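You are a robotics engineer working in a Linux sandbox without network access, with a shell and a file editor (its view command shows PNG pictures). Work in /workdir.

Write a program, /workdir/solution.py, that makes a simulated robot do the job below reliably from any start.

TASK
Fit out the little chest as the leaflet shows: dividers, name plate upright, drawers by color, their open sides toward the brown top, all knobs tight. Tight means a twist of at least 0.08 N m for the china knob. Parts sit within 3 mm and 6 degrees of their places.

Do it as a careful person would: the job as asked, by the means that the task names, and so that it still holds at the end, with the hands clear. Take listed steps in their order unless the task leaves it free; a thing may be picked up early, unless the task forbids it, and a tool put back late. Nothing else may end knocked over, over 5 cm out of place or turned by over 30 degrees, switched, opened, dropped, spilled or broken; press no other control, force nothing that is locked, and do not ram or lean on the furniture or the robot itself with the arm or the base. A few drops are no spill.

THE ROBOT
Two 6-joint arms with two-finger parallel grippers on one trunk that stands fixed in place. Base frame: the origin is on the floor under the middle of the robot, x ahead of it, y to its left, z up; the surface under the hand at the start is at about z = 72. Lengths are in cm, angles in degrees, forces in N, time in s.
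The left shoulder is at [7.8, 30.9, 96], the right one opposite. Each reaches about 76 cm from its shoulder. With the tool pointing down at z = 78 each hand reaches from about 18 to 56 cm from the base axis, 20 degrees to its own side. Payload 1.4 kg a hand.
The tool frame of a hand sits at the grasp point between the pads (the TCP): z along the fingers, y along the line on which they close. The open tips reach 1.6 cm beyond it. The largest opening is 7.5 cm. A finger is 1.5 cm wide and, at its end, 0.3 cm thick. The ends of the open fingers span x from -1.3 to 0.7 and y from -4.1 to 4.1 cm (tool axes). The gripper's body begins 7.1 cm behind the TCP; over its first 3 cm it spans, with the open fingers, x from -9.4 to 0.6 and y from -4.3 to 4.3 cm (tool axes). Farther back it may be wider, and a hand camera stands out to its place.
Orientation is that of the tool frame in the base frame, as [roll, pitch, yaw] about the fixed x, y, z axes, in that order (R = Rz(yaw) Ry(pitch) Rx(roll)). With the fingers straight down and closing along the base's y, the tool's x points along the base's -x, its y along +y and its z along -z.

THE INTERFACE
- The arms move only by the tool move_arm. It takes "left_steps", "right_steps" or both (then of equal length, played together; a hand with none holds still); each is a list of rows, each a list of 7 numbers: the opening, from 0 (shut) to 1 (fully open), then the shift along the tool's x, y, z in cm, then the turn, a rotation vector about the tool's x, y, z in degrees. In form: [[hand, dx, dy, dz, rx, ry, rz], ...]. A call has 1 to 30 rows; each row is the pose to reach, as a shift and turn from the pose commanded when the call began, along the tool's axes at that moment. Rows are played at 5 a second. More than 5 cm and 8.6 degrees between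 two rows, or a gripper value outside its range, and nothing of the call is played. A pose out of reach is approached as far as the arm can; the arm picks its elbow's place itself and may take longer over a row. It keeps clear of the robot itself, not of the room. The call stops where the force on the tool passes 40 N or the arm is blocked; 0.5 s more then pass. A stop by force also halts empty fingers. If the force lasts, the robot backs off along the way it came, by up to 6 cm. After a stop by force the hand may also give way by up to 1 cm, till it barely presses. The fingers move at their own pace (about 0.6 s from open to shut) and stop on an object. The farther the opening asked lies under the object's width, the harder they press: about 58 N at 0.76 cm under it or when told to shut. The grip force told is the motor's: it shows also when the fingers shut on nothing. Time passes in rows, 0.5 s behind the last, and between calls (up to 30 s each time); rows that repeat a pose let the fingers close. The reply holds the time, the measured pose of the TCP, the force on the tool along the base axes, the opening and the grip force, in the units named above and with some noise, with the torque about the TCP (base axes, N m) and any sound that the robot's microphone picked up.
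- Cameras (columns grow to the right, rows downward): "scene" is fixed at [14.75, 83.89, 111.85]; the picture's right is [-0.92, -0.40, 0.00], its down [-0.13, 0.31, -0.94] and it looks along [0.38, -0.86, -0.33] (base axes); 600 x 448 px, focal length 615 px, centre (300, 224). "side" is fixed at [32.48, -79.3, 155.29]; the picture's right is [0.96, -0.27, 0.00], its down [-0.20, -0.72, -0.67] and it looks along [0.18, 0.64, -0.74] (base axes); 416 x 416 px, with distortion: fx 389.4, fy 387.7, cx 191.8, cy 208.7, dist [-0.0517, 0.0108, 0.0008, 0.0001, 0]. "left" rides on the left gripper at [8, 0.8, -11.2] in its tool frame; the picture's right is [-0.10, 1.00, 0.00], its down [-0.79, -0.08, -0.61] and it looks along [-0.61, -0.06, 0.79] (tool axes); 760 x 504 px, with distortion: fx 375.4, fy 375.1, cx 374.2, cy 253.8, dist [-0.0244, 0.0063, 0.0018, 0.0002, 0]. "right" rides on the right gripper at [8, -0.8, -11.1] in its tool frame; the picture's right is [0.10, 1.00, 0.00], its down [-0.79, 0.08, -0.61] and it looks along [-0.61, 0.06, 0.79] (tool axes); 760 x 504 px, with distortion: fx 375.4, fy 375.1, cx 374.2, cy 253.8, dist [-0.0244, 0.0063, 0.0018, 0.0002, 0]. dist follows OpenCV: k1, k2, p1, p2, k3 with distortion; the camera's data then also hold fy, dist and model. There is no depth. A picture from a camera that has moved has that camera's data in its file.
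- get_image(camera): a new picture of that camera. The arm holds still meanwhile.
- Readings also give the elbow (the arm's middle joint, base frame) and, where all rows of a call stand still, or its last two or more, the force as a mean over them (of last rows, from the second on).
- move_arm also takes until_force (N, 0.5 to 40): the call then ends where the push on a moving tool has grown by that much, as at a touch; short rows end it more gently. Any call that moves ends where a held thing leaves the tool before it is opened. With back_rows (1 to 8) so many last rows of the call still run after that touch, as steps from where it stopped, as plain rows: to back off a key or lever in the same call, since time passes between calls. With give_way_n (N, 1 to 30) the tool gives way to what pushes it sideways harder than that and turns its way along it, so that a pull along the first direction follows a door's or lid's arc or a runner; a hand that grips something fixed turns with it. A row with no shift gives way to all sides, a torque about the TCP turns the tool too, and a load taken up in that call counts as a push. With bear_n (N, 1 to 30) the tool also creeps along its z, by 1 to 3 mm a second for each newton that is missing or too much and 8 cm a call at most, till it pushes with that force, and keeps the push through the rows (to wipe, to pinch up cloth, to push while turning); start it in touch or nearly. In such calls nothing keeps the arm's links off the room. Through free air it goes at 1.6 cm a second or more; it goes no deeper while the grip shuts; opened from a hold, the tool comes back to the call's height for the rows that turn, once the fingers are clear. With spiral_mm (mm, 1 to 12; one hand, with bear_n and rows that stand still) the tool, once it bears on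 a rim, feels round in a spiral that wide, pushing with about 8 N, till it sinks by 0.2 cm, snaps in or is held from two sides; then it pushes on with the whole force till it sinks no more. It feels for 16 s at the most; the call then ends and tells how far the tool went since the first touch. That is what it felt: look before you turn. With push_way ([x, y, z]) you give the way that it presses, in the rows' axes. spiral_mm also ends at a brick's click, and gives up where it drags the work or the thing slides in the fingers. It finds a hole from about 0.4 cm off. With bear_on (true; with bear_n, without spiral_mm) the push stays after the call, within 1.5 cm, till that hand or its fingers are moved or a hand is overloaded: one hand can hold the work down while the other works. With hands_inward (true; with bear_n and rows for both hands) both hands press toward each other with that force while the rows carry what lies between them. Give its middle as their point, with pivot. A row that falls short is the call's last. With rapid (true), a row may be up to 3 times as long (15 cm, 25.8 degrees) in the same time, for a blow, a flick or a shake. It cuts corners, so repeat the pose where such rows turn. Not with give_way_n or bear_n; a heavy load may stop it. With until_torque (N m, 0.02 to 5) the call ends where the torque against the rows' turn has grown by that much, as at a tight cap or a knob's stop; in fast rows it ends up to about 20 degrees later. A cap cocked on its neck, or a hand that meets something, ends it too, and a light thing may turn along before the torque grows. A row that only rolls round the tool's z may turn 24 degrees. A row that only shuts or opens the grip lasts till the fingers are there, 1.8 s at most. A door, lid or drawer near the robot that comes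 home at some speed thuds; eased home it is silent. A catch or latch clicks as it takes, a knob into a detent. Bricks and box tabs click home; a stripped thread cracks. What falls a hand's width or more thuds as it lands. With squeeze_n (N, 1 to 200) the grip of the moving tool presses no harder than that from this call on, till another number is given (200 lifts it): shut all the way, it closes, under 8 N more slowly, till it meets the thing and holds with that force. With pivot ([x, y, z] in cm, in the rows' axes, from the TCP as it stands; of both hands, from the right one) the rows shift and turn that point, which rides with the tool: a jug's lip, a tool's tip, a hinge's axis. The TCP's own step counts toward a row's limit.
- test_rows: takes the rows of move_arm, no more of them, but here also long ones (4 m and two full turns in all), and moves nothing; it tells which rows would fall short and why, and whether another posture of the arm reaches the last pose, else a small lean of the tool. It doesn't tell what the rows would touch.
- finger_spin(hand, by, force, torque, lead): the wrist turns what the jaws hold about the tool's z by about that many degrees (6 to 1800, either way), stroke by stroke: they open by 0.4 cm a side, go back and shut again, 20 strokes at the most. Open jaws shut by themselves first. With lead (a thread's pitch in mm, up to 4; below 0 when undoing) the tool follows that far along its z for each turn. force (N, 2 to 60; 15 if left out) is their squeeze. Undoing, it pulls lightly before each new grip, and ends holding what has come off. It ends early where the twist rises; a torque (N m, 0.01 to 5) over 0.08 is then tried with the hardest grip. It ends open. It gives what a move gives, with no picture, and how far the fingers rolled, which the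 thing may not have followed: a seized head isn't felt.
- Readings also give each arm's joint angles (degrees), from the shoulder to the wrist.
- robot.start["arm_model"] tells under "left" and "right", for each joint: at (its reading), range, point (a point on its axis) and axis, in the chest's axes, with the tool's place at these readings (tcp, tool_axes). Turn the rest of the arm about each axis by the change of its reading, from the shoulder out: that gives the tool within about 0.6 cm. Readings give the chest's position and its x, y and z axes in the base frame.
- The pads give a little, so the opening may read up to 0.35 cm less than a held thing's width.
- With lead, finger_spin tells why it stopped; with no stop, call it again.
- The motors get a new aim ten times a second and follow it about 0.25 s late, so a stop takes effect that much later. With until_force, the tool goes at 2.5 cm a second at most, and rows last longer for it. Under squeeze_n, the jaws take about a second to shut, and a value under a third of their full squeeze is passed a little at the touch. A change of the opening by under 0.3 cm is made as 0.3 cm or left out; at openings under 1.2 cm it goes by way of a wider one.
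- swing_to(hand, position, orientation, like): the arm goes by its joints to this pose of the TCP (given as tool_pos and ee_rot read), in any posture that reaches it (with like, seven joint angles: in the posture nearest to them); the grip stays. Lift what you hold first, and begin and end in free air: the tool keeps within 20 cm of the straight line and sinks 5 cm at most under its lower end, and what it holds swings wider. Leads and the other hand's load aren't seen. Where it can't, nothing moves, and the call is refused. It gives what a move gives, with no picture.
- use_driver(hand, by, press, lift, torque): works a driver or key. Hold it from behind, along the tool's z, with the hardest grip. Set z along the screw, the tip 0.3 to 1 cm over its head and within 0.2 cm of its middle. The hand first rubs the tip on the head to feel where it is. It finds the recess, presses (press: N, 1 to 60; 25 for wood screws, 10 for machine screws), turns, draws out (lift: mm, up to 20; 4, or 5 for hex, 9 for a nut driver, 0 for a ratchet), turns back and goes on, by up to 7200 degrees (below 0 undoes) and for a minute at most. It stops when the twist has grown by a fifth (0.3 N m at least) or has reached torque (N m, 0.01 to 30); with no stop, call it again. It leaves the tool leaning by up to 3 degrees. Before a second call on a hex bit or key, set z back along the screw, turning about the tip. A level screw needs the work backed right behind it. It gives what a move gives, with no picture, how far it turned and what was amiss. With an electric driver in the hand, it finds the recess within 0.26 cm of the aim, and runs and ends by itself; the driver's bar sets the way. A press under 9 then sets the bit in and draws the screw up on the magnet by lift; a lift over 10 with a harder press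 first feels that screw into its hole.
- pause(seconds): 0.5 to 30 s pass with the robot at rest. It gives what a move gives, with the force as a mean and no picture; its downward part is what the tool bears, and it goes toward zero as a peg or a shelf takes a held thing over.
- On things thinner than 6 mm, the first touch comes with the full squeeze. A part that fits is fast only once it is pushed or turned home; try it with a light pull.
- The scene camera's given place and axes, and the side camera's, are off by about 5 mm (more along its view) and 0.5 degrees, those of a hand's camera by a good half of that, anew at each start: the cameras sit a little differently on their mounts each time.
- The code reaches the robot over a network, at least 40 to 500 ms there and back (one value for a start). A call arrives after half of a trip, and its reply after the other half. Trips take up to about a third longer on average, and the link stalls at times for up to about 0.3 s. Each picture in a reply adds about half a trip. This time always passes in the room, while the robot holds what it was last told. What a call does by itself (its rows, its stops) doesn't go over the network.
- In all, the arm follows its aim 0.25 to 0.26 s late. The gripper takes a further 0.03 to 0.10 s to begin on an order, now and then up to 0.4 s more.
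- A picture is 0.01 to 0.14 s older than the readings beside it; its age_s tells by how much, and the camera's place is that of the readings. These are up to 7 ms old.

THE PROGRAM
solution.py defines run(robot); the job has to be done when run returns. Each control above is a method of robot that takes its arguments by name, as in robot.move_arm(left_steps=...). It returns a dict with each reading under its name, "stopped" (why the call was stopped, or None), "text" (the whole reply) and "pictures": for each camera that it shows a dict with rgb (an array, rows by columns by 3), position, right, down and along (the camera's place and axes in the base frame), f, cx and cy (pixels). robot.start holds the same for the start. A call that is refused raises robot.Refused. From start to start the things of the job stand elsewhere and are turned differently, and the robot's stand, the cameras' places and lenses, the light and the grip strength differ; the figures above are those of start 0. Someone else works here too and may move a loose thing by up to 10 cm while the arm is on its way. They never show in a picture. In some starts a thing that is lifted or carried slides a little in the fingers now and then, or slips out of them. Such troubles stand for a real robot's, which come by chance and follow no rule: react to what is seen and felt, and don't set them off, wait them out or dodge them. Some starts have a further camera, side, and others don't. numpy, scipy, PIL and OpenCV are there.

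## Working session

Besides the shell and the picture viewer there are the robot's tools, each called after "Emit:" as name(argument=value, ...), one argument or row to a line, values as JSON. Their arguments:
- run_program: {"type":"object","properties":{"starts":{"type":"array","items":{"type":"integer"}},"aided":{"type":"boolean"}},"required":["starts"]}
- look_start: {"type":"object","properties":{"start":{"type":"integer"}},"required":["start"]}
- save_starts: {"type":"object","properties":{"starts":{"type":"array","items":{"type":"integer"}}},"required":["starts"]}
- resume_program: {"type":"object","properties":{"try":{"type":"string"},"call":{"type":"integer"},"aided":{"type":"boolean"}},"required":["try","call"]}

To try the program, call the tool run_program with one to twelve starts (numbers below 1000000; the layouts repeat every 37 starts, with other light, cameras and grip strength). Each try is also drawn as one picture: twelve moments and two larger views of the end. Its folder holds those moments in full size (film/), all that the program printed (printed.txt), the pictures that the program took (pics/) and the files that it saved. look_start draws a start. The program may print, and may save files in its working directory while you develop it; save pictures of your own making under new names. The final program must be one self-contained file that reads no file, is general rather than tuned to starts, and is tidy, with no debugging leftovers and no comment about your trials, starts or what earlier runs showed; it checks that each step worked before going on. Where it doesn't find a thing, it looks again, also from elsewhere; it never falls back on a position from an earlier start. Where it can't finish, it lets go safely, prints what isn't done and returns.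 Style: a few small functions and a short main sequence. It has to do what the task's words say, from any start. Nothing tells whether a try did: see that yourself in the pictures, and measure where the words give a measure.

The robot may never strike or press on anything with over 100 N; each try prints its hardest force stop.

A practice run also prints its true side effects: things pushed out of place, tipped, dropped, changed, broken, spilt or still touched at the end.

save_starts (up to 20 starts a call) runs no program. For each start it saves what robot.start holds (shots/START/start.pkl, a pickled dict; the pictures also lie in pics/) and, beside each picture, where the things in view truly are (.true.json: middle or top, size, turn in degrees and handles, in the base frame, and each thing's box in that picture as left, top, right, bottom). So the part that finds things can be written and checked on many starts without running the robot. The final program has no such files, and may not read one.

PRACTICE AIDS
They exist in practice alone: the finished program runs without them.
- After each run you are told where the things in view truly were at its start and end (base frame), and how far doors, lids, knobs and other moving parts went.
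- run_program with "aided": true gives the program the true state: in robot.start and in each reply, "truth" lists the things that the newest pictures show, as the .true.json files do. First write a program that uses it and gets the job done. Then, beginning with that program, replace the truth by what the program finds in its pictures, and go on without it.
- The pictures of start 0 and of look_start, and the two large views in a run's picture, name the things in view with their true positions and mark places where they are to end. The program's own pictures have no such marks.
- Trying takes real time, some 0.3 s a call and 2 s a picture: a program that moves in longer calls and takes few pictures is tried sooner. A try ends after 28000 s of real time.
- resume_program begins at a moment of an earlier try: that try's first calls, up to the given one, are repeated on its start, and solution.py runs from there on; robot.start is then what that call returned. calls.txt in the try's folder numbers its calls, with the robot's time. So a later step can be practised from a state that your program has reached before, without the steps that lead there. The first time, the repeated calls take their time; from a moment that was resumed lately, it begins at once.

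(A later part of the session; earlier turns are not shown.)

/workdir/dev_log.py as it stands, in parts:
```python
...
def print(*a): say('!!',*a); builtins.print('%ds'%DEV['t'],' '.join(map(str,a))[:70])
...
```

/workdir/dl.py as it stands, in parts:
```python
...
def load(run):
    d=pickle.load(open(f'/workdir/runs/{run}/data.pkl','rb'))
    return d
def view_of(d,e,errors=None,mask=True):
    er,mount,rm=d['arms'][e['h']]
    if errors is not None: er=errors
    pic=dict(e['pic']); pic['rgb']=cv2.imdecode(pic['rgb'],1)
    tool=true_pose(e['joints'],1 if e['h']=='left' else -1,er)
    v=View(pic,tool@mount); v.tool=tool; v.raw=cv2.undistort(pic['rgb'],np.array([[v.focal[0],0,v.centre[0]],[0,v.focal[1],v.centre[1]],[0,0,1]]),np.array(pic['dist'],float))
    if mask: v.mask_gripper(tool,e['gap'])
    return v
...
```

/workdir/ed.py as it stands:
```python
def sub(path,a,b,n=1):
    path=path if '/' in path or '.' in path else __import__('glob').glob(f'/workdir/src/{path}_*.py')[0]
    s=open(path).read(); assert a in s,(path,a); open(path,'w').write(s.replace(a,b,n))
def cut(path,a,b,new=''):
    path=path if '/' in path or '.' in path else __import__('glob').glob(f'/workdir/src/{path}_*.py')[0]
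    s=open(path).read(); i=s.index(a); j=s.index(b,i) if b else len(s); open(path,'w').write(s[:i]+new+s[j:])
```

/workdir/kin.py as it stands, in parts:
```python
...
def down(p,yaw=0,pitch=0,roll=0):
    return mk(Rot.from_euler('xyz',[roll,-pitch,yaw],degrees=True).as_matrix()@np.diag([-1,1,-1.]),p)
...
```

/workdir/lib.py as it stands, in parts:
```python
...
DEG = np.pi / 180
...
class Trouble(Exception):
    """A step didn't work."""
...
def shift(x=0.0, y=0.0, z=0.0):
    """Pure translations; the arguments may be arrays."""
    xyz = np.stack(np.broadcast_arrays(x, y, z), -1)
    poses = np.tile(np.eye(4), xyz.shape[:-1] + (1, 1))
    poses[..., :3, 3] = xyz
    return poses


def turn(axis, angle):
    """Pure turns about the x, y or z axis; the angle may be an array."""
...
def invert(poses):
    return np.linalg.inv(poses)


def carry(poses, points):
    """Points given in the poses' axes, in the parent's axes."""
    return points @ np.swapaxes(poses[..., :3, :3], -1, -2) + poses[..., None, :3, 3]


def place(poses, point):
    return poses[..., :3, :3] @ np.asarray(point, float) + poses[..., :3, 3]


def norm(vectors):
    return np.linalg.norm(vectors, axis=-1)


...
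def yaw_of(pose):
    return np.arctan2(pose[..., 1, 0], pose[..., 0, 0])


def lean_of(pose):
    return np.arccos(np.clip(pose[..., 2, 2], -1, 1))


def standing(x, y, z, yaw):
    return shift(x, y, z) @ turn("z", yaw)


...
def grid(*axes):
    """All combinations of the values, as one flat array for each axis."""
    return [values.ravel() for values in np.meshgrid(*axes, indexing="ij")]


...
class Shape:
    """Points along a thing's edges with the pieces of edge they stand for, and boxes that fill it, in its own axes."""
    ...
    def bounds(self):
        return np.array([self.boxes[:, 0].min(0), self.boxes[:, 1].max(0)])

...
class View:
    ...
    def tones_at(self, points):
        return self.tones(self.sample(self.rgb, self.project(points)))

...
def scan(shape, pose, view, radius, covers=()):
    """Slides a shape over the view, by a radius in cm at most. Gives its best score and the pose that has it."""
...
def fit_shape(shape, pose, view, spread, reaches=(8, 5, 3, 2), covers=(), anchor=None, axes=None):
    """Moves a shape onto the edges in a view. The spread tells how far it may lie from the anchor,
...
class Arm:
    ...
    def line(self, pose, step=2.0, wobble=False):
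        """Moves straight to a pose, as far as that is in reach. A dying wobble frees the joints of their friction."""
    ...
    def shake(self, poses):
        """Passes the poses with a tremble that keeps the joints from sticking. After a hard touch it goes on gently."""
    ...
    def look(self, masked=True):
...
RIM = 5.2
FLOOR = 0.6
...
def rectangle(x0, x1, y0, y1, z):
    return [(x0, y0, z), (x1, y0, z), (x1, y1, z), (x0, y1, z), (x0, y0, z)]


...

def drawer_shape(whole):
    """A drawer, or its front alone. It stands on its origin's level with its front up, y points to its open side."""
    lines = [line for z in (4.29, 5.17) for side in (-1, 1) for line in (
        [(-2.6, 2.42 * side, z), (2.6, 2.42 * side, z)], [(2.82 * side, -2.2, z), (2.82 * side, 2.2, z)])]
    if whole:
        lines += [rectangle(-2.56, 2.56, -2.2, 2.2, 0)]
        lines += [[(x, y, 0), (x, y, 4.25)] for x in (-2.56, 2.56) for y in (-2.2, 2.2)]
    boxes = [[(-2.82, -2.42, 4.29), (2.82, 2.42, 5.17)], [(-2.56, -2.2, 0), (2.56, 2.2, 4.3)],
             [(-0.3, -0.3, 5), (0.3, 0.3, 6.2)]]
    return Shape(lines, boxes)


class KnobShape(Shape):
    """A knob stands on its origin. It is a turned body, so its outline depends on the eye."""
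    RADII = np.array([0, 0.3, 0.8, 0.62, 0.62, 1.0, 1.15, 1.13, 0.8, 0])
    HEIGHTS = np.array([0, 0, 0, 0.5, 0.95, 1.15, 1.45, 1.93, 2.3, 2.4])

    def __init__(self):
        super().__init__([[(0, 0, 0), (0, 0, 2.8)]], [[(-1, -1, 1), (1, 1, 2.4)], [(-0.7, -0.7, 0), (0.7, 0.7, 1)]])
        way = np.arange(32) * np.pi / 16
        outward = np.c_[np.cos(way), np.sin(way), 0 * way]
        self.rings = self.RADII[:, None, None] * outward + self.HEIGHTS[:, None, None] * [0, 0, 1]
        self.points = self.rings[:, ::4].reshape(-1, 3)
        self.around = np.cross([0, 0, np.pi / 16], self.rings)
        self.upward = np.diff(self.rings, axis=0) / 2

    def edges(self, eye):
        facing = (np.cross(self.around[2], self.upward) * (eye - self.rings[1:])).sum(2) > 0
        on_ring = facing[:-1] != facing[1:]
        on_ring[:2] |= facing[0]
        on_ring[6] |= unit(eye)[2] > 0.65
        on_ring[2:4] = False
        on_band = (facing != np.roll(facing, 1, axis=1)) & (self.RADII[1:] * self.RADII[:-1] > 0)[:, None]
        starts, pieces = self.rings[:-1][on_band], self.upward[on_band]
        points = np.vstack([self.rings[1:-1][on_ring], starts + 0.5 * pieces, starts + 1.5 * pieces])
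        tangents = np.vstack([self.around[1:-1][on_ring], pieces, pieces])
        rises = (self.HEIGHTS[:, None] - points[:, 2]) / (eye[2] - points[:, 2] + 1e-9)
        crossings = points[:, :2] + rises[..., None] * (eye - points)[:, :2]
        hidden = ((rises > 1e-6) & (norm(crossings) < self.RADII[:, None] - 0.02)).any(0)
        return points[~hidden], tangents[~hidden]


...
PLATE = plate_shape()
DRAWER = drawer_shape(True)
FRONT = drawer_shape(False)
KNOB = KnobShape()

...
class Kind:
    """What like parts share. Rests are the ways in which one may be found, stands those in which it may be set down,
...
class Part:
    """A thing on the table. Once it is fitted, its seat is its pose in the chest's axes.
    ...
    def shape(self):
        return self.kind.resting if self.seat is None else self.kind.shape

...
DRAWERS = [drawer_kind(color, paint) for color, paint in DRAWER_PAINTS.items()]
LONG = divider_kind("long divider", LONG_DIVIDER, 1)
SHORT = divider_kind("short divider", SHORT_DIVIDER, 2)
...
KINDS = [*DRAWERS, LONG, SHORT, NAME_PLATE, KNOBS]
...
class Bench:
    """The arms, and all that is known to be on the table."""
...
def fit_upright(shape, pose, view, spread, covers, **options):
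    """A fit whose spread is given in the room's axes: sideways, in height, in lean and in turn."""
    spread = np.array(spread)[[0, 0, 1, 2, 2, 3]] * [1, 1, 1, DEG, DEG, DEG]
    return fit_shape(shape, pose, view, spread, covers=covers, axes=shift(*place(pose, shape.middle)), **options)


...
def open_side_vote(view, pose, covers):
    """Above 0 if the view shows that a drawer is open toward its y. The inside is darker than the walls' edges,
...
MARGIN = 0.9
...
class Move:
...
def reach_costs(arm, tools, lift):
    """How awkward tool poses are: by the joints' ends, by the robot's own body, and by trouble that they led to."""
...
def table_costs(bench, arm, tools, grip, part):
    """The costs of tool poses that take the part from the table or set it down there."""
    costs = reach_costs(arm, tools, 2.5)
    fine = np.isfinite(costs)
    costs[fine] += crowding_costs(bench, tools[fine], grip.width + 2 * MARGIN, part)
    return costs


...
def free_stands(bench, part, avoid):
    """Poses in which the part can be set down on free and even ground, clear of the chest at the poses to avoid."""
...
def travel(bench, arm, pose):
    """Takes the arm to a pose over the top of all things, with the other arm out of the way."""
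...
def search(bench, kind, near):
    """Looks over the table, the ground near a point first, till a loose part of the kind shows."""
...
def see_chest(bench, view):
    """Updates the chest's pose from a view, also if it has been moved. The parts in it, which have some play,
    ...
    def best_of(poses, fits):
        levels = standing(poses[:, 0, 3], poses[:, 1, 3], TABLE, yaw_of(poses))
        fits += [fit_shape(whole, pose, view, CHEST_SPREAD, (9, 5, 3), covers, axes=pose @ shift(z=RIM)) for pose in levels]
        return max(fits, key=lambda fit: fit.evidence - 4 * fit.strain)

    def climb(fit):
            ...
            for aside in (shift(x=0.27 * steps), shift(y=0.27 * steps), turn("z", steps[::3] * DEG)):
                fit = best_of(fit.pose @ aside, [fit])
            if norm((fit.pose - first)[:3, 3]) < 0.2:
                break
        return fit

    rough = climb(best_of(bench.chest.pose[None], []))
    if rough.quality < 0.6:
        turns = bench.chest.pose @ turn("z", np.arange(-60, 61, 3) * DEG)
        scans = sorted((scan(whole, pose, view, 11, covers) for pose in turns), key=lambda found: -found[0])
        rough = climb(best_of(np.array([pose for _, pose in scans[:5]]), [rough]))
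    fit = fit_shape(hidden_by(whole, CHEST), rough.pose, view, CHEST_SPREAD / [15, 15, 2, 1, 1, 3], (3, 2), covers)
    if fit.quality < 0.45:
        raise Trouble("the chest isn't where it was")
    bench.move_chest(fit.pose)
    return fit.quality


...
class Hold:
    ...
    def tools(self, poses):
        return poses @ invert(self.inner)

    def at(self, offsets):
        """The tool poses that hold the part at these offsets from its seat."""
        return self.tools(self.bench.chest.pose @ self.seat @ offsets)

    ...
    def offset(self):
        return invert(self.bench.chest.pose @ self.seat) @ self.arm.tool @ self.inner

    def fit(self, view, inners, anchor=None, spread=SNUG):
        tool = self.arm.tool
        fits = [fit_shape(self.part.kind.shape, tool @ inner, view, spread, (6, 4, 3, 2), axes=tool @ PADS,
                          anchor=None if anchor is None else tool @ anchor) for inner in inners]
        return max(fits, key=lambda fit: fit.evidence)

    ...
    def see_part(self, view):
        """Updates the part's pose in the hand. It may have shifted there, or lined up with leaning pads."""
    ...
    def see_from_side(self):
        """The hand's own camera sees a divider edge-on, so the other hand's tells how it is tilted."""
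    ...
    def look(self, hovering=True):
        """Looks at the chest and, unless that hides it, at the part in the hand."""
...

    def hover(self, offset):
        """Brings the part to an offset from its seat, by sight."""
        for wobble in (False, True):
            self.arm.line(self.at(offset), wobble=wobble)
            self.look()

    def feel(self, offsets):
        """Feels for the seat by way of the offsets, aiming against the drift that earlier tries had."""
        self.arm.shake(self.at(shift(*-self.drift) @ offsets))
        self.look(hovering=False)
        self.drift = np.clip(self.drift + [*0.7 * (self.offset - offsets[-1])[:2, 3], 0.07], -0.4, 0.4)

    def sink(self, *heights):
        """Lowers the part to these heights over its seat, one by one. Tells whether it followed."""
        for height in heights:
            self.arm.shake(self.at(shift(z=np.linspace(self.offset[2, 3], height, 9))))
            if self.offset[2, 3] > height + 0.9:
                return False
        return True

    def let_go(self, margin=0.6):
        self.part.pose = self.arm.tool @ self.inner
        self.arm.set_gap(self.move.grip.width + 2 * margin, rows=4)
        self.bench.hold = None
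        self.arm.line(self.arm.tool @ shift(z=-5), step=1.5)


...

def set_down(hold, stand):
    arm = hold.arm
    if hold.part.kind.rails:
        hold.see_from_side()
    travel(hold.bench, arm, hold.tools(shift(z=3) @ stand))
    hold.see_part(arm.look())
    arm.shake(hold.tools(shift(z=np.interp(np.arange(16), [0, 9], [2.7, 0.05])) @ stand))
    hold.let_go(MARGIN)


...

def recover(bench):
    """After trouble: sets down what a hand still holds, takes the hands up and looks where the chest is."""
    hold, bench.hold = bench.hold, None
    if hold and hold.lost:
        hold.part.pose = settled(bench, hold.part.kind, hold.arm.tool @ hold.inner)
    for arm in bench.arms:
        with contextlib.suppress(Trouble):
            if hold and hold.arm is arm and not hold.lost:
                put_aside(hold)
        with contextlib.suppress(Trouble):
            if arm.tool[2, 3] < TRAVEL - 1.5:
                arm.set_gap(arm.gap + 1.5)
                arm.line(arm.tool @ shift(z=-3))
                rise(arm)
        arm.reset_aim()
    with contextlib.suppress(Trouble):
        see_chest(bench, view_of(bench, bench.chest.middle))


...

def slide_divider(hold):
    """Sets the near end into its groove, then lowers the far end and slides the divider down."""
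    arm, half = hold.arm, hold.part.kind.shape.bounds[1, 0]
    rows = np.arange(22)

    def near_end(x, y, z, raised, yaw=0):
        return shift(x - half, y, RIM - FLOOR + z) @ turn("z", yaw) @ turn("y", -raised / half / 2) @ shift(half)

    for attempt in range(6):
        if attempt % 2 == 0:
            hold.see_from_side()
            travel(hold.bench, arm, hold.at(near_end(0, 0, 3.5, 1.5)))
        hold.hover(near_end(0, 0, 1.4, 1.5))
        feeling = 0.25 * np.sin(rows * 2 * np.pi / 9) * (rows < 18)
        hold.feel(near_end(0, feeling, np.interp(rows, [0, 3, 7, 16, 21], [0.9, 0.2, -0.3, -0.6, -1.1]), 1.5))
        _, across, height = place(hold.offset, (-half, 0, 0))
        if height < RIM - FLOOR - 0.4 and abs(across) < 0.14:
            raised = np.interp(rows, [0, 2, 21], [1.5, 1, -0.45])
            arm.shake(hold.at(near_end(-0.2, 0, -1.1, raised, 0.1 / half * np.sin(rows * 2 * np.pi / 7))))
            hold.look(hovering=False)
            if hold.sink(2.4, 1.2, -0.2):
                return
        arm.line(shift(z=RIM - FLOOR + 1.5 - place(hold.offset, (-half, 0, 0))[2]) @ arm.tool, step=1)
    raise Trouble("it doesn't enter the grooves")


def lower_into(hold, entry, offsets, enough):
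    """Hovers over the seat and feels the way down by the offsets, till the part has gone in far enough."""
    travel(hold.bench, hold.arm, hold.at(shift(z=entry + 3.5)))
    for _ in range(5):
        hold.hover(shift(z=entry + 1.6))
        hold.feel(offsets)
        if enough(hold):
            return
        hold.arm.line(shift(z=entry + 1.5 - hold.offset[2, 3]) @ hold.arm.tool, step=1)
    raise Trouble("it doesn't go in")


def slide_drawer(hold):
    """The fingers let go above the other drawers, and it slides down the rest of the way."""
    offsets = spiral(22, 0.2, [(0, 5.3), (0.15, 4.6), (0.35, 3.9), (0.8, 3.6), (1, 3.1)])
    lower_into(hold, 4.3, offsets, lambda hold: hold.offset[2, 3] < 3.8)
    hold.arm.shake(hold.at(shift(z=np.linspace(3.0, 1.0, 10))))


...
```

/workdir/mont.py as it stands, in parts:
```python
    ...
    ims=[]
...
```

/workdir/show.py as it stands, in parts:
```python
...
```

```bash
cd /workdir && awk '/CP [0-9]+ yellow/{f=1} /CP [0-9]+ (green|knob)/{f=0} f' runs/040_start134/log.txt | cut -c1-150 | head -50; echo; awk '/CP [0-9]+ name/{f=1} /CP [0-9]+ (red)/{f=0} f' runs/040_start120/log.txt | cut -c1-150 | head -16; grep -B8 -A6 "SEARCH" runs/040_start120/log.txt | cut -c1-140
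```

```text
431/849s CP 7 yellow drawer
440/866s  close q0.74 vote 2.0 pics [132, 133]
440/866s LOCATE yellow drawer [64.6 48.1 75.5] l0 y125 
440/866s  plan left w5.7 slant45 lean-8 roll-18 room19 -> stand [54.  20.5] l0
445/876s   sight #134 [0.57 0.19 0.  ] paint 1.00
447/877s   sight #135 [-0.26  0.63  0.07] paint 0.99
449/883s   grasped [-0.02 -0.1  -0.11  0.21 -0.02  0.01] gap 5.71
451/886s   stop: stopped in row 3 (left hand): the held thing left the tool; the commanded pose is now the measured one
451/886s !! yellow drawer: stopped in row 3 (left hand): the held thing left the tool; the commanded pose is now the measured one
595/1129s CP 12 yellow drawer
603/1141s  close q0.10 vote 3.9 pics [176, 177]
611/1156s  close q0.72 vote -3.1 pics [178, 179]
611/1156s LOCATE yellow drawer [66.3 55.8 74.9] l83 y-95 
611/1156s  plan left w4.4 slant90 lean-27 roll101 room9 -> stand [47.  41.5] l87
617/1169s   sight #180 [-0.16  0.06  0.02] paint 1.00
619/1170s   sight #181 [-0.01  0.06 -0.11] paint 1.00
620/1174s !! yellow drawer: the fingers met something
629/1186s CP 13 yellow drawer
638/1199s  close q0.80 vote 3.9 pics [183, 184]
638/1199s LOCATE yellow drawer [66.6 55.9 74.5] l85 y-179 
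638/1199s  plan left w5.2 slant115 lean-27 roll116 room1 -> stand [47.  41.5] l87
644/1212s   sight #185 [0.03 0.29 0.01] paint 1.00
646/1213s   sight #186 [-0.05 -0.01  0.  ] paint 1.00
648/1219s   grasped [ 0.9   1.01 -0.73 -1.48  1.85 -0.48] gap 5.18
651/1222s   held #187 q[0.09 0.12 0.47] [-0.9  0.   0.7 27.  -1.8  0.4] gap 5.18
653/1230s !! yellow drawer: the arm fell short
660/1242s   let go tz -0.04 [-0.3, 0.6, 3.9]
670/1256s CP 14 yellow drawer
677/1267s  close q0.67 vote 4.0 pics [190, 191]
685/1280s  close q0.61 vote 3.8 pics [192, 193]
685/1280s LOCATE yellow drawer [45.8 39.1 75.3] l86 y32 
685/1280s  plan left w5.7 slant45 lean-15 roll46 room22 -> stand [54.  20.5] l0
691/1293s   sight #194 [-0.11  0.29 -0.42] paint 0.99
693/1294s   sight #195 [-0.03 -0.08  0.07] paint 0.97
695/1300s   grasped [ 0.33  0.07 -0.23 -0.15  0.53  0.52] gap 5.74
698/1303s   held #196 q[0.59 0.14 0.59] [-0.3 -0.   0.2 15.  -0.5  0.1] gap 5.74
702/1314s   let go tz -0.01 [-1.0, 0.7, 1.6]
712/1327s  close q0.86 vote 2.0 pics [198, 199]
712/1327s LOCATE yellow drawer [53.3 21.  74.6] l0 y67 
712/1327s  plan left w4.9 slant0 lean0 roll96 room21 -> SEAT [38.2  6.9] l0
717/1333s   sight #200 [-0.02  0.16  0.21] paint 1.00
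719/1334s   sight #201 [ 0.03  0.01 -0.02] paint 1.00
721/1340s   grasped [ 0.01  0.04 -0.03 -0.04 -0.19 -0.2 ] gap 4.79
724/1343s   held #202 q[0.83] [-0.1  0.   0.   0.1  0.6  0.3] gap 4.79
728/1347s    #203 off [-0.19 -0.08  6.58 -0.19  0.2  -0.56] cq0.67 [-0.  -0.1  0.2] q[0.92] [-0.  -0.   0.   0.1  0.6  0.4] 
730/1352s    #204 off [0.12 0.31 5.82 0.54 0.   0.19] cq0.68 [ 0.  0. -0.] q[0.89] [-0.   0.   0.   0.1  0.6  0.2] 
732/1358s    #205 off [ 0.09 -0.14  3.48 -0.65 -0.39  0.22] cq0.71 [-0.1  0.  -0.2]  
733/1361s   let go tz 0.02 [-1.8, 1.7, 0.5]
736/1364s   HEIGHT #206 yellow drawer 0.13 

214/409s CP 4 name plate
222/422s  close q0.96 vote -4.5 pics [70, 71]
222/422s LOCATE name plate [ 43.  -31.5  73.4] l0 y-121 
222/422s  plan right w5.4 slant0 lean0 roll23 room36 -> stand [ 43.5 -18. ] l0
226/429s   sight #72 [0.07 0.17 0.11] paint 0.99
228/430s   sight #73 [ 0.01 -0.    0.05] paint 0.99
230/436s   grasped [ 0.02  0.01 -0.12 -0.16  0.07 -0.06] gap 5.29
233/439s   held #74 q[0.95] [-0.1  0.   0.2  0.1 -0.4 -0.1] gap 5.29
237/449s   let go tz 0.09 [3.6, -0.4, -0.8]
247/461s  close q0.99 vote 3.7 pics [76, 77]
247/461s LOCATE name plate [ 43.4 -18.2  73.4] l0 y29 
247/461s  plan right w5.4 slant11 lean0 roll74 room38 -> SEAT [42.   3.4] l0
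252/469s   sight #78 [ 0.14 -0.18  0.09] paint 0.93
254/470s   sight #79 [0. 0. 0.] paint 0.67
255/474s !! name plate: the fingers met something
263/486s DRAG [42.51 10.53] 173 None
1067/2259s     stroke to 105 tz 0.11 F [-7.6, 4.8, 0.3]
1072/2270s     regrip #261 cq0.89 [ 0.1 -0.1  0. ] [ 0.02  0.13 -0.08] gap 2.21 
1073/2275s   stop: stopped in row 8 (left hand): the torque grew by the amount asked; the commanded pose is now the measured one
1073/2275s     stroke to -52 tz -0.03 F [0.6, -0.8, -0.1]
1078/2284s     regrip #262 cq0.84 [-0. -0. -0.] [ 0.19  0.02 -0.2 ] gap 2.21 
1079/2285s   stop: stopped in row 3 (left hand): the torque grew by the amount asked; the commanded pose is now the measured one
1079/2285s     stroke to -101 tz -0.17 F [-1.7, 2.8, 0.4]
1081/2287s CP 17 knob
1081/2287s !! SEARCH knob
1104/2322s  close q0.67 vote inf pics [267, 268]
1104/2322s LOCATE knob [ 46.3 -21.7  74.3] l0 y0 
1104/2322s  plan right w2.3 slant11 lean0 roll9 room36 -> stand [43.5 -4. ] l0
1109/2333s   sight #269 [0.09 0.01 0.15] paint 0.97
1111/2334s   sight #270 [ 0.04 -0.04  0.03] paint 0.94
1113/2340s   grasped [-0.17  0.1  -0.1  -0.09 -0.24 -0.16] gap 2.12
```

```bash
cd /workdir && python show.py 040_start127 "[146,191,193,194]" 2 2 "(180,130,580,430)"
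```

```text
(no output)
```

View /workdir/v/m.png

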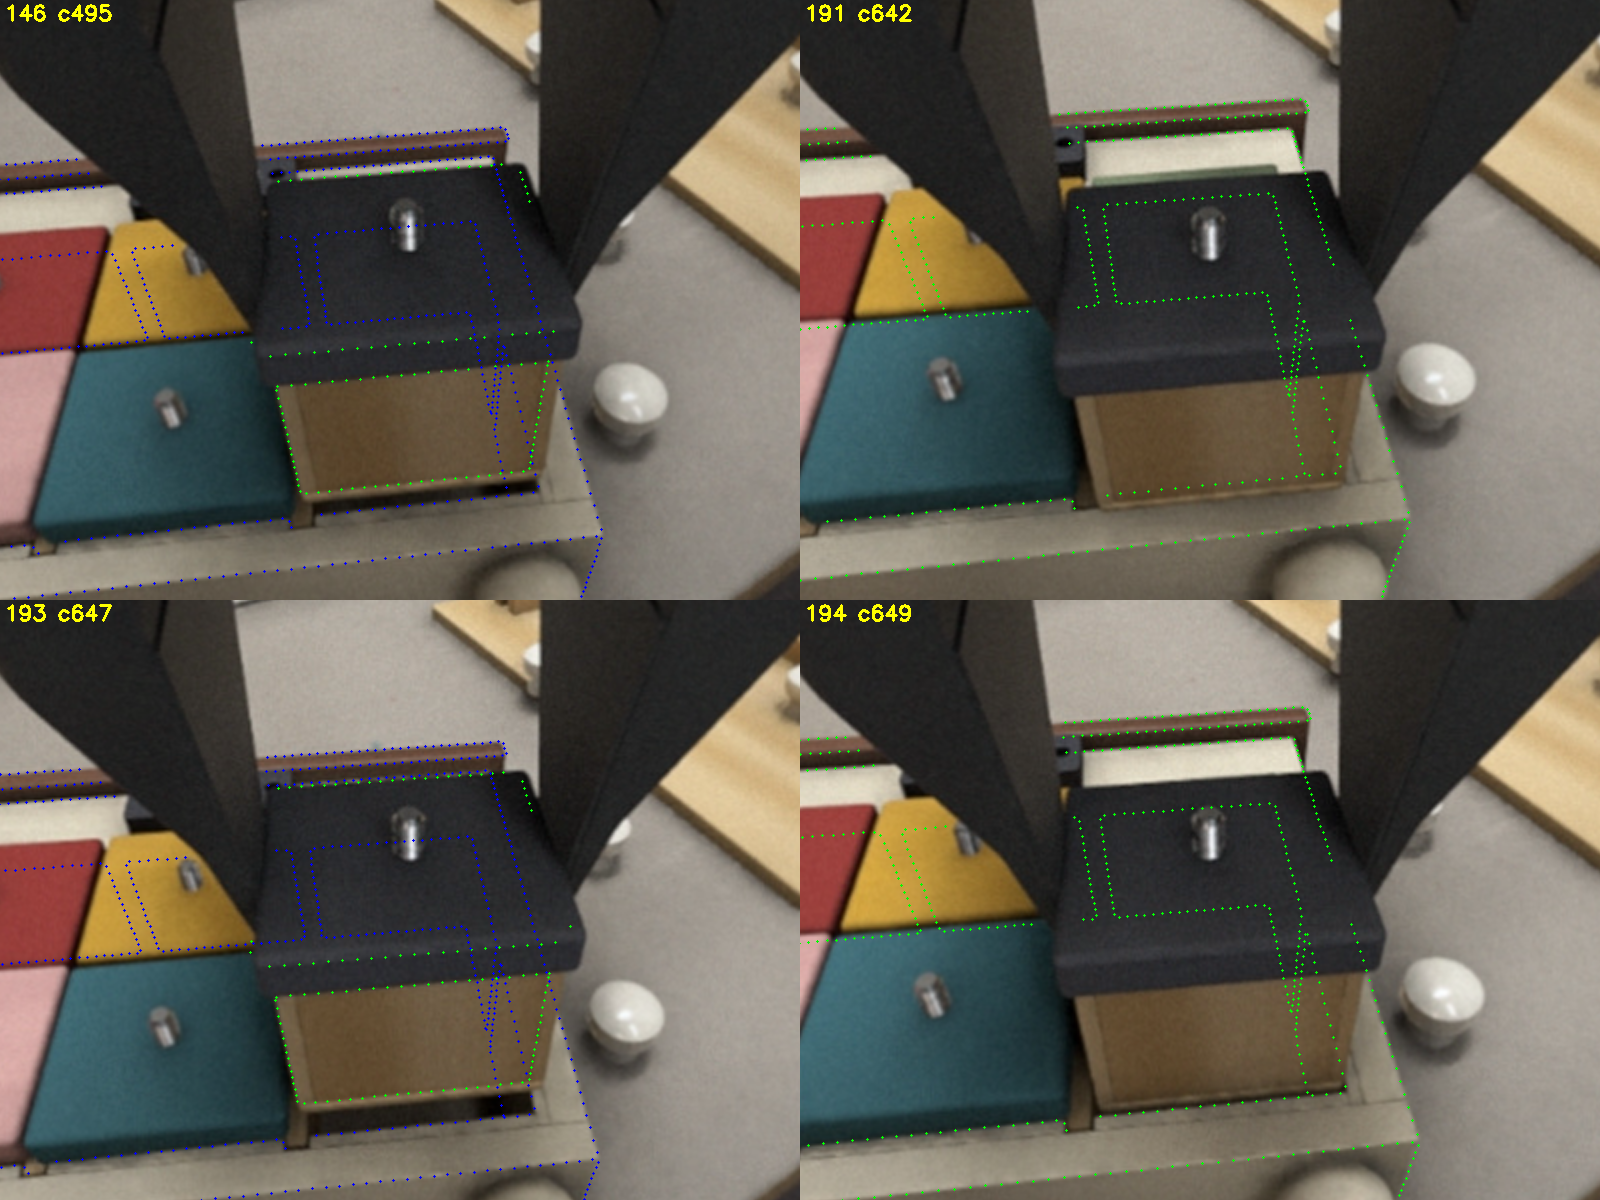

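```bash
cd /workdir && cat > s1.py <<'E'
import glob,re,numpy as np
np.set_printoptions(precision=2,suppress=True,linewidth=200)
rows=[]; dr=[]
for f in sorted(glob.glob('runs/0[34][089]_start*/log.txt')):
    if not re.search(r'03[89]|040',f): continue
    kind=None; k=0
    for l in open(f):
        m=re.search(r'CP \d+ (.*)',l)
        if m: kind=m.group(1); k=0
        m=re.search(r'off \[([^\]]*)\] cq\S+ \[[^\]]*\] ?(q?)',l)
        if not m: continue
        o=np.array(m.group(1).split(),float)
        if m.group(2): hov=o; continue
        if 'divider' in kind and o[4]<-3:
            h=8.85 if 'long' in kind else 5.1
            e=np.array([o[0]+h*(1-np.cos(np.radians(o[4]))),o[1]-h*np.radians(o[5]),o[2]+h*np.sin(np.radians(o[4]))-4.6])
            rows.append([h,k,*e,*hov[:2],e[2]<-.4 and abs(e[1])<.14]); k+=1
        if 'drawer' in kind: dr.append([k,*o[:3]]); k+=1
R=np.array(rows); ok=R[:,-1]>0
for h in (8.85,5.1):
    s=R[:,0]==h; print(h,'n',s.sum(),'ok',ok[s].mean(),'first',ok[s&(R[:,1]==0)].mean(), 'ok x',R[s&ok,2].mean(),R[s&ok,2].std(),'z',R[s&ok,4].mean())
    print(R[s&~ok][:,1:5].T)
D=np.array(dr); good=D[:,3]<3.8; print(len(D),good.mean(),good[D[:,0]==0].mean()); print(D[~good].T); print(D[good,1:].mean(0),D[good,1:].std(0))
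E
python s1.py
```

```text
8.85 n 40 ok 0.575 first 0.5555555555555556 ok x 0.13941925567252592 0.07141935537145229 z -0.8346020459281798
[[ 0.    0.    0.    1.    2.    0.    1.    2.    0.    2.    3.    0.    3.    4.    0.    1.    0.  ]
 [-0.2  -0.08  0.34 -0.17 -0.33 -0.16 -0.07  0.12  0.03  0.04 -0.21 -0.28 -0.02 -0.21  0.14 -0.14 -0.07]
 [ 0.07  0.32  0.24 -0.02  0.01 -0.11  0.19 -0.01  0.31  0.28  0.1  -0.03 -0.28  0.02  0.07  0.16 -0.24]
 [-0.08  0.04 -0.52 -0.3  -0.01 -0.06 -0.06 -0.05  0.01 -0.01 -0.01 -0.09 -0.06 -0.06 -0.25 -0.11 -0.18]]
5.1 n 80 ok 0.65 first 0.7 ok x 0.14601990242616947 0.10497219394499158 z -0.715450599813361
[[ 0.    0.    1.    2.    4.    0.    0.    0.    1.    2.    0.    1.    0.    0.    0.    0.    1.    0.    0.    1.    2.    3.    4.    5.    1.    3.    5.    5.  ]
 [-0.19 -0.15  0.42 -0.15 -0.26 -0.09  0.25 -0.24 -0.07 -0.13 -0.02 -0.28 -0.12 -0.25 -0.15 -0.   -0.07 -0.13 -0.15 -0.14  0.4  -0.09 -0.14  0.13 -0.08 -0.28 -0.25  0.08]
 [ 0.11  0.08  0.19  0.12 -0.16  0.22 -0.2  -0.2   0.16  0.17 -0.3   0.1   0.07  0.17  0.11  0.37  0.29 -0.01 -0.22  0.15 -0.19 -0.15  0.2  -0.01 -0.19 -0.04  0.14 -0.15]
 [ 0.02 -0.09 -0.55 -0.12 -0.07 -0.09 -0.59 -0.2  -0.17 -0.13 -0.19 -0.12 -0.19  0.17 -0.09 -0.19  0.05 -0.1  -0.12 -0.13 -0.73 -0.14 -0.03 -0.03 -0.11 -0.1   0.02 -0.59]]
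136 0.7352941176470589 0.7961165048543689
[[ 0.    1.    2.    3.    4.    0.    0.    0.    0.    0.    0.    0.    0.    1.    2.    0.    0.    1.    2.    3.    4.    0.    1.    2.    3.    4.    0.    0.    0.    0.    0.    0.
   1.    0.    0.    0.  ]
 [ 0.25  0.24  0.07  0.11  0.06 -0.03 -0.19  0.29  0.02 -0.12  0.09 -0.39  0.07 -0.06  0.26 -0.01  0.25 -0.23  0.26 -0.31 -0.11 -0.05  0.05 -0.02  0.53 -0.29 -0.15 -0.04  0.18 -0.1   0.17  0.26
  -0.29  0.27  0.34 -0.07]
 [ 1.38 -1.76 -0.01  0.09  0.02 -0.07  0.33  0.    0.14  0.15 -0.59  0.12  0.06  0.06  0.44 -0.23  0.29  0.06 -0.09 -0.14  0.02  0.01  0.14  0.11  0.25  0.05 -0.17 -0.28 -0.09  0.13  0.09 -0.09
  -0.07  0.03  0.15  0.1 ]
 [ 4.76  4.24  5.56  5.55  5.57  4.29  4.3   4.24  4.3   4.26  4.31  4.4   3.86  4.03  4.31  4.42  4.05  4.04  4.34  4.05  3.99  3.98  3.97  4.    4.5   4.63  4.    4.35  4.28  4.23  4.25  4.32
   4.29  4.25  4.28  5.05]]
[0.01 0.   3.43] [0.07 0.09 0.15]
```

```bash
cd /workdir && cat build.py && cat > s2.py <<'E'
from dl import *
import glob,os
acc=[]
for run in ['040_start119','040_start120','040_start130','040_start132']:
    d=load(run)
    for e in d['log']:
        if e['gap']<0.3 and len(e['fits'])==1 and e['fits'][0][0]=='DRAWER':
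            v=view_of(d,e); v.white=d['white'][e['h']]
            f=fit_upright(DRAWER,e['fits'][0][1],v,(0.3,0.2,2,2),()); p=f.pose
            if place(invert(p),v.eye)[1]<0: p=p@turn('z',np.pi)
            if f.quality>0.8 and open_side_vote(v,p,())>1.5:
                x,z=grid(np.arange(-60,61)*.05,np.arange(-10,100)*.05)
                acc.append(v.tones_at(carry(p,np.c_[x,0*x+2.2,z]))[:,0].reshape(121,110))
A=np.array(acc); print(len(A))
gx=abs(np.gradient(A[:,:,25:70].mean(2),axis=1)).mean(0); gz=abs(np.gradient(A[:,30:90].mean(1),axis=1)).mean(0)
print([(round((i-60)*.05,2),round(gx[i],3)) for i in range(1,120) if gx[i]>gx[i-1] and gx[i]>gx[i+1] and gx[i]>.015])
print([(round((i-10)*.05,2),round(gz[i],3)) for i in range(1,109) if gz[i]>gz[i-1] and gz[i]>gz[i+1] and gz[i]>.015])
E
python s2.py
```

```text
import glob,sys,os
def lib(): return ''.join(open(f).read() for f in sorted(glob.glob('/workdir/src/*.py')))
src=lib()
open('/workdir/lib.py','w').write(src)
extra=''.join(open(f).read()+'\n' for f in sys.argv[1:])
if extra or 'def run(' in src: open('/workdir/solution.py','w').write(src.rstrip()+'\n'+('\n\n'+extra if extra else ''))
15
[(-2.6, np.float32(0.07)), (-2.25, np.float32(0.163)), (2.25, np.float32(0.158)), (2.6, np.float32(0.101))]
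[(-0.45, np.float32(0.032)), (0.05, np.float32(0.052)), (0.4, np.float32(0.034)), (0.75, np.float32(0.024)), (1.2, np.float32(0.021)), (4.0, np.float32(0.148))]
```

```bash
cd /workdir && cat ed.py && cat > e1.py <<'E'
from ed import *
# shapes: inner edges of the open side
cut('40','def drawer_shape(whole):','class KnobShape','''def drawer_shapes():
    """A drawer's front alone, the whole drawer, and that with the inner edges of its open side.
    It stands on its origin's level with its front up, y points to its open side."""
    front = [line for z in (4.29, 5.17) for side in (-1, 1) for line in (
        [(-2.6, 2.42 * side, z), (2.6, 2.42 * side, z)], [(2.82 * side, -2.2, z), (2.82 * side, 2.2, z)])]
    body = [rectangle(-2.56, 2.56, -2.2, 2.2, 0)] + [[(x, y, 0), (x, y, 4.25)] for x in (-2.56, 2.56) for y in (-2.2, 2.2)]
    hollow = [[(-2.25, 2.2, 4.2), (-2.25, 2.2, 0.33), (2.25, 2.2, 0.33), (2.25, 2.2, 4.2)]]
    boxes = [[(-2.82, -2.42, 4.29), (2.82, 2.42, 5.17)], [(-2.56, -2.2, 0), (2.56, 2.2, 4.3)],
             [(-0.3, -0.3, 5), (0.3, 0.3, 6.2)]]
    return Shape(front, boxes), Shape(front + body, boxes), Shape(front + body + hollow, boxes)


''')
sub('40','''DRAWER = drawer_shape(True)
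FRONT = drawer_shape(False)
''','''FRONT, DRAWER, OPEN_DRAWER = drawer_shapes()
''')
sub('80','''        tool = self.arm.tool
        fits = [fit_shape(self.part.kind.shape, tool @ inner,''','''        tool, shape = self.arm.tool, OPEN_DRAWER if self.part.kind in DRAWERS else self.part.kind.shape
        fits = [fit_shape(shape, tool @ inner,''')
# the chest after a move
sub('75','''        turns = bench.chest.pose @ turn("z", np.arange(-60, 61, 3) * DEG)
        scans = sorted((scan(whole, pose, view, 11, covers) for pose in turns), key=lambda found: -found[0])
        rough = climb(best_of(np.array([pose for _, pose in scans[:5]]), [rough]))
''','''        x, y, yaw = grid(np.arange(-9, 10, 3), np.arange(-9, 10, 3), np.arange(-50, 51, 5) * DEG)
        scans = [scan(whole, pose, view, 2, covers) for pose in bench.chest.pose @ standing(x, y, 0, yaw)]
        scans.sort(key=lambda found: -found[0])
        rough = climb(best_of(np.array([pose for _, pose in scans[:10]]), [rough]))
''')
E
python e1.py && python build.py dev_log.py && cat > c5.py <<'E'
from dl import *
import time,sys
K={k.name:k for k in KINDS}
def bench_of(d,parts):
    b=Bench([],parts[0][1],d['cps'][0]['boards'])
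    for n,pose,seat,half in parts[1:]:
        b.parts.append(Part(K[n] if n in K else Kind('rails',(LONG if half>6 else SHORT).rails),pose,seat,seat is not None))
    return b
if __name__=='__main__':
    d=load('040_start128')
    for i in list(range(32,46))+[52]:
        e=d['log'][i]; v=view_of(d,e); b=bench_of(d,e['parts']); t=time.time()
        try: q=see_chest(b,v)
        except Trouble: q=0
        print(i,round(q,2),b.chest.pose[:2,3],round(yaw_of(b.chest.pose)/DEG),'%.1fs'%(time.time()-t))
E
python c5.py
```

```text
def sub(path,a,b,n=1):
    path=path if '/' in path or '.' in path else __import__('glob').glob(f'/workdir/src/{path}_*.py')[0]
    s=open(path).read(); assert a in s,(path,a); open(path,'w').write(s.replace(a,b,n))
def cut(path,a,b,new=''):
    path=path if '/' in path or '.' in path else __import__('glob').glob(f'/workdir/src/{path}_*.py')[0]
    s=open(path).read(); i=s.index(a); j=s.index(b,i) if b else len(s); open(path,'w').write(s[:i]+new+s[j:])
32 0.91 [37.38  8.67] -107 5.3s
33 0.88 [34.75  9.06] -107 5.1s
34 0.86 [35.06  8.82] -108 4.7s
35 0.85 [34.86  8.9 ] -108 4.2s
36 0.84 [35.04  8.89] -108 4.6s
37 0.84 [34.97  8.91] -108 4.4s
38 0.85 [34.98  8.92] -108 5.3s
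39 0.87 [34.76  9.03] -107 4.9s
40 0.85 [35.04  8.86] -108 4.8s
41 0.86 [34.82  8.86] -108 5.5s
42 0.84 [35.05  8.88] -108 5.4s
43 0.87 [34.87  8.88] -108 5.1s
44 0.85 [35.04  8.88] -108 4.8s
45 0.88 [34.8  9. ] -107 4.3s
52 0.87 [34.66  9.05] -108 5.4s
```

```bash
cd /workdir && cat > e2.py <<'E'
from ed import *
# hover, sink
cut('80','    def hover(self, offset):','    def feel(','''    def hover(self, offset):
        """Brings the part to an offset from its seat, by sight."""
        for attempt in range(4):
            if norm((self.offset - offset)[:2, 3]) > 2:
                travel(self.bench, self.arm, self.at(shift(z=2) @ offset))
            self.arm.line(self.at(offset), wobble=attempt > 0)
            self.look()
            if attempt and norm((self.offset - offset)[:2, 3]) < 1.2:
                return

''')
cut('80','    def sink(self, *heights):','    def let_go(','''    def sink(self):
        """Lowers the part by a step toward its seat. Tells how far above that it then is."""
        height = self.offset[2, 3]
        self.arm.shake(self.at(shift(z=np.linspace(height, max(height - 1.6, -0.2), 9))))
        return self.offset[2, 3]

''')
cut('85','def slide_divider(hold):','def slide_drawer(','''def slide_divider(hold):
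    """Sets the near end into its groove, then lowers the far end and slides the divider down.
    Once it is in both grooves, it is not pulled out again: if it jams, it would take the chest along."""
    arm, half = hold.arm, hold.part.kind.shape.bounds[1, 0]
    rows = np.arange(22)

    def near_end(x, y, z, raised, yaw=0):
        return shift(x - half, y, RIM - FLOOR + z) @ turn("z", yaw) @ turn("y", -raised / half / 2) @ shift(half)

    for attempt in range(7):
        if attempt % 3 == 0:
            hold.see_from_side()
        hold.hover(near_end(0.2, 0, 1.4, 1.5))
        feeling = 0.28 * np.sin(rows * 2 * np.pi / 9) * (rows < 18)
        depth = np.interp(rows, [0, 3, 7, 16, 21], [0.9, 0.2, -0.3, -0.6, -1.1])
        hold.feel(near_end(np.interp(rows, [8, 21], [0.2, 0.1]), feeling, depth, 1.5))
        _, across, height = place(hold.offset, (-half, 0, 0))
        if height < RIM - FLOOR - 0.4 and abs(across) < 0.14:
            raised = np.interp(rows, [0, 2, 21], [1.5, 1, -0.45])
            arm.shake(hold.at(near_end(-0.2, 0, -1.1, raised, 0.14 / half * np.sin(rows * 2 * np.pi / 7))))
            hold.look(hovering=False)
            if hold.sink() < 3.3:
                return any(hold.sink() < 0.7 for _ in range(4))
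        arm.line(shift(z=RIM - FLOOR + 1.5 - place(hold.offset, (-half, 0, 0))[2]) @ arm.tool, step=1)
    raise Trouble("it doesn't enter the grooves")


def lower_into(hold, entry, offsets, enough):
    """Hovers over the seat and feels the way down by the offsets, till the part has gone in far enough.
    Later tries aim a little to each side."""
    for aside in shift([0, 0, 0.25, -0.25, 0.25, -0.25], [0, 0, 0.25, -0.25, -0.25, 0.25]):
        hold.hover(aside @ shift(z=entry + 1.6))
        hold.feel(aside @ offsets)
        if enough(hold):
            return
        hold.arm.line(shift(z=entry + 1.5 - hold.offset[2, 3]) @ hold.arm.tool, step=1)
    raise Trouble("it doesn't go in")


''')
# set down
cut('80','def set_down(hold, stand):','def recover(','''def set_down(hold, stand=None):
    """Sets a part down at the stand or, if the hand can't do that as it holds the part, where that is easiest."""
    bench, arm, part = hold.bench, hold.arm, hold.part
    if part.kind.rails:
        hold.see_from_side()
    if stand is None or reach_costs(arm, hold.tools(stand[None]), 2.5)[0] == np.inf:
        stands = free_stands(bench, part, ())
        costs = table_costs(bench, arm, hold.tools(stands), hold.move.grip, part) + 3 * lean_of(stands)
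        costs += norm(stands[:, :3, 3] - bench.chest.middle) / 30
        if not np.isfinite(costs).any():
            raise Trouble("there is no place for it")
        stand = stands[costs.argmin()]
    travel(bench, arm, hold.tools(shift(z=3) @ stand))
    hold.see_part(arm.look())
    arm.shake(hold.tools(shift(z=np.interp(np.arange(16), [0, 9], [2.7, 0.05])) @ stand))
    hold.let_go(MARGIN)


''')
E
python e2.py; grep -h -B3 -A3 "sink False" runs/038*/log.txt runs/040*/log.txt | grep -B1 "sink False" | grep -v "^--" | cut -c1-100 | paste - - | awk '{$1="";print}' | cut -c1-170; grep -h "HEIGHT\|PRESS" runs/040_start120/log.txt
```

```text
 #58 off [-0.17 -0.04 3.6 0.13 2.03 -0.06] cq0.82 [ 0. 0.1 -0.3] 169/355s sink False [ 0.01 -0.12 0.82 -0.33 0.07 0.13]
 #76 off [-0.06 0.34 4.61 0.16 1.09 -0.08] cq0.84 [-0. -0.1 -0. ] 228/426s sink False [ 0.02 0.35 4.43 0.82 -0.16 0.08]
 #84 off [-0.01 0.06 3.87 -0.25 1.32 -0.14] cq0.86 [-0. 0.1 0.2] 253/477s sink False [ 0.1 0.14 2.19 0.49 -0.02 -0.21]
 #58 off [-0.1 -0.03 3.89 0.42 1.66 -0.27] cq0.85 [-0. -0. 0.2] 169/345s sink False [-0.03 -0.04 2.34 -0.26 0.03 -0.14]
 #47 off [-0.01 -0. 3.75 -0.16 0.39 -0.26] cq0.81 [-0. 0. -0.1] 130/275s sink False [ 0.05 0.02 2.32 0.22 -0.1 -0.15]
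 #82 off [-0.02 -0.05 3.77 0.41 1.55 -0.72] cq0.72 [ 0.1 -0. 0.6] 252/525s sink False [ 0.01 -0.11 2.86 -0.14 -0.34 -0.16]
 #86 off [-0.04 -0.02 3.87 0.36 1.37 -0.48] cq0.75 [ 0. -0. 0.1] 263/552s sink False [-0.09 -0.1 2.69 -0.25 -0.1 -0.11]
 #57 off [ 0.35 0.23 4.53 -0.47 0.94 -0.64] cq0.90 [ 0. -0.1 0.3] 168/386s sink False [ 0.36 0.26 4.32 0.49 -1.21 0.17]
 #50 off [ 0.26 -0.24 4.39 0.22 -0.55 -0.85] cq0.80 [-0. 0. 0.5] 148/296s sink False [ 0.67 -0.42 4.1 -0.62 -1.82 -0.31]
 #54 off [ 0.2 -0.11 4.22 0.57 -0.64 -0.28] cq0.80 [-0. 0. 0.2] 158/320s sink False [ 0.36 -0.17 4.01 -0.04 -1.29 0. ]
 #59 off [ 0.02 -0.03 3.86 0.42 0.04 -0.31] cq0.80 [-0. 0.1 0.3] 177/365s sink False [ 0.12 -0.16 0.77 -0.32 -0.42 -0.12]
 #97 off [-0.15 -0. 3.63 0.07 1.79 -0.38] cq0.78 [-0. -0. 0.2] 304/607s sink False [-0.09 0.01 2.3 0.18 0.06 -0.19]
 #105 off [-0.14 -0.15 4.93 -0.37 1.47 -1.06] cq0.89 [ 0. -0.2 0.5] 345/746s sink False [-0.01 -0.27 4.8 -1.24 -0.06 -0.17]
 #113 off [-0.13 -0.28 4.38 -0.66 1.65 -0.74] cq0.88 [ 0.1 -0.1 0.4] 369/804s sink False [-0.03 -0.37 4.4 -1.35 0.04 0.02]
 #121 off [-0.18 -0.04 3.8 0.15 1.94 -0.33] cq0.89 [-0. -0. 0.2] 394/864s sink False [-0.03 -0.01 2.17 -0.31 0. -0.12]
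 #137 off [-0.15 -0.18 5.32 -0.47 1.42 -0.9 ] cq0.89 [ 0.1 -0.1 0.4] 460/1001s sink False [-0.04 -0.04 0.85 -0.24 0.09 -0.07]
 #64 off [ 0.02 -0. 3.64 -0.64 2.27 -0.47] cq0.83 [0.1 0.4 0.5] 197/399s sink False [ 0.14 0.02 0.74 -0.04 -0.41 -0.17]
 #68 off [-0.21 0.23 3.94 0.21 1.58 -0.3 ] cq0.85 [-0.1 0. 0. ] 207/424s sink False [-0.08 0.37 3.91 1.01 0.21 -0.08]
 #73 off [-0. 0.23 4.01 0.17 1.49 -0.23] cq0.84 [-0.1 -0. -0. ] 224/458s sink False [ 0.07 0.31 4.08 1.33 -0. -0.13]
 #77 off [-0.03 0.15 4.02 0.26 1.49 -0.26] cq0.82 [-0. -0. 0.] 234/481s sink False [-0.09 0.3 4.04 1.03 0.22 -0.08]
 #82 off [-0.1 0.29 4.04 0.26 1.36 0.05] cq0.84 [-0.1 -0.1 -0.1] 251/516s sink False [-0.08 0.41 4.01 1. -0.05 0.08]
127/247s   HEIGHT #45 long divider 0.09 
166/321s   HEIGHT #56 short divider 0.04 
214/409s   HEIGHT #69 short divider 0.25 
302/551s   HEIGHT #91 name plate -0.03 
335/606s   HEIGHT #100 red drawer 0.12 
393/692s   HEIGHT #115 yellow drawer 0.09 
425/738s   HEIGHT #124 green drawer 0.22 
463/797s   HEIGHT #136 pink drawer 0.16 
495/844s   HEIGHT #145 teal drawer 0.4 
499/852s   HEIGHT #146 teal drawer 0.61 
499/852s !! PRESS teal drawer
508/868s   HEIGHT #147 teal drawer 0.05 
540/916s   HEIGHT #156 grey drawer 0.09 
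571/973s   HEIGHT #165 red drawer 1.9 
673/1235s   HEIGHT #185 yellow drawer 2.3 
777/1503s   HEIGHT #205 green drawer 1.96 
881/1767s   HEIGHT #225 pink drawer 2.2 
1010/2079s   HEIGHT #251 teal drawer 2.11 
1153/2407s   HEIGHT #281 grey drawer 1.9 
```

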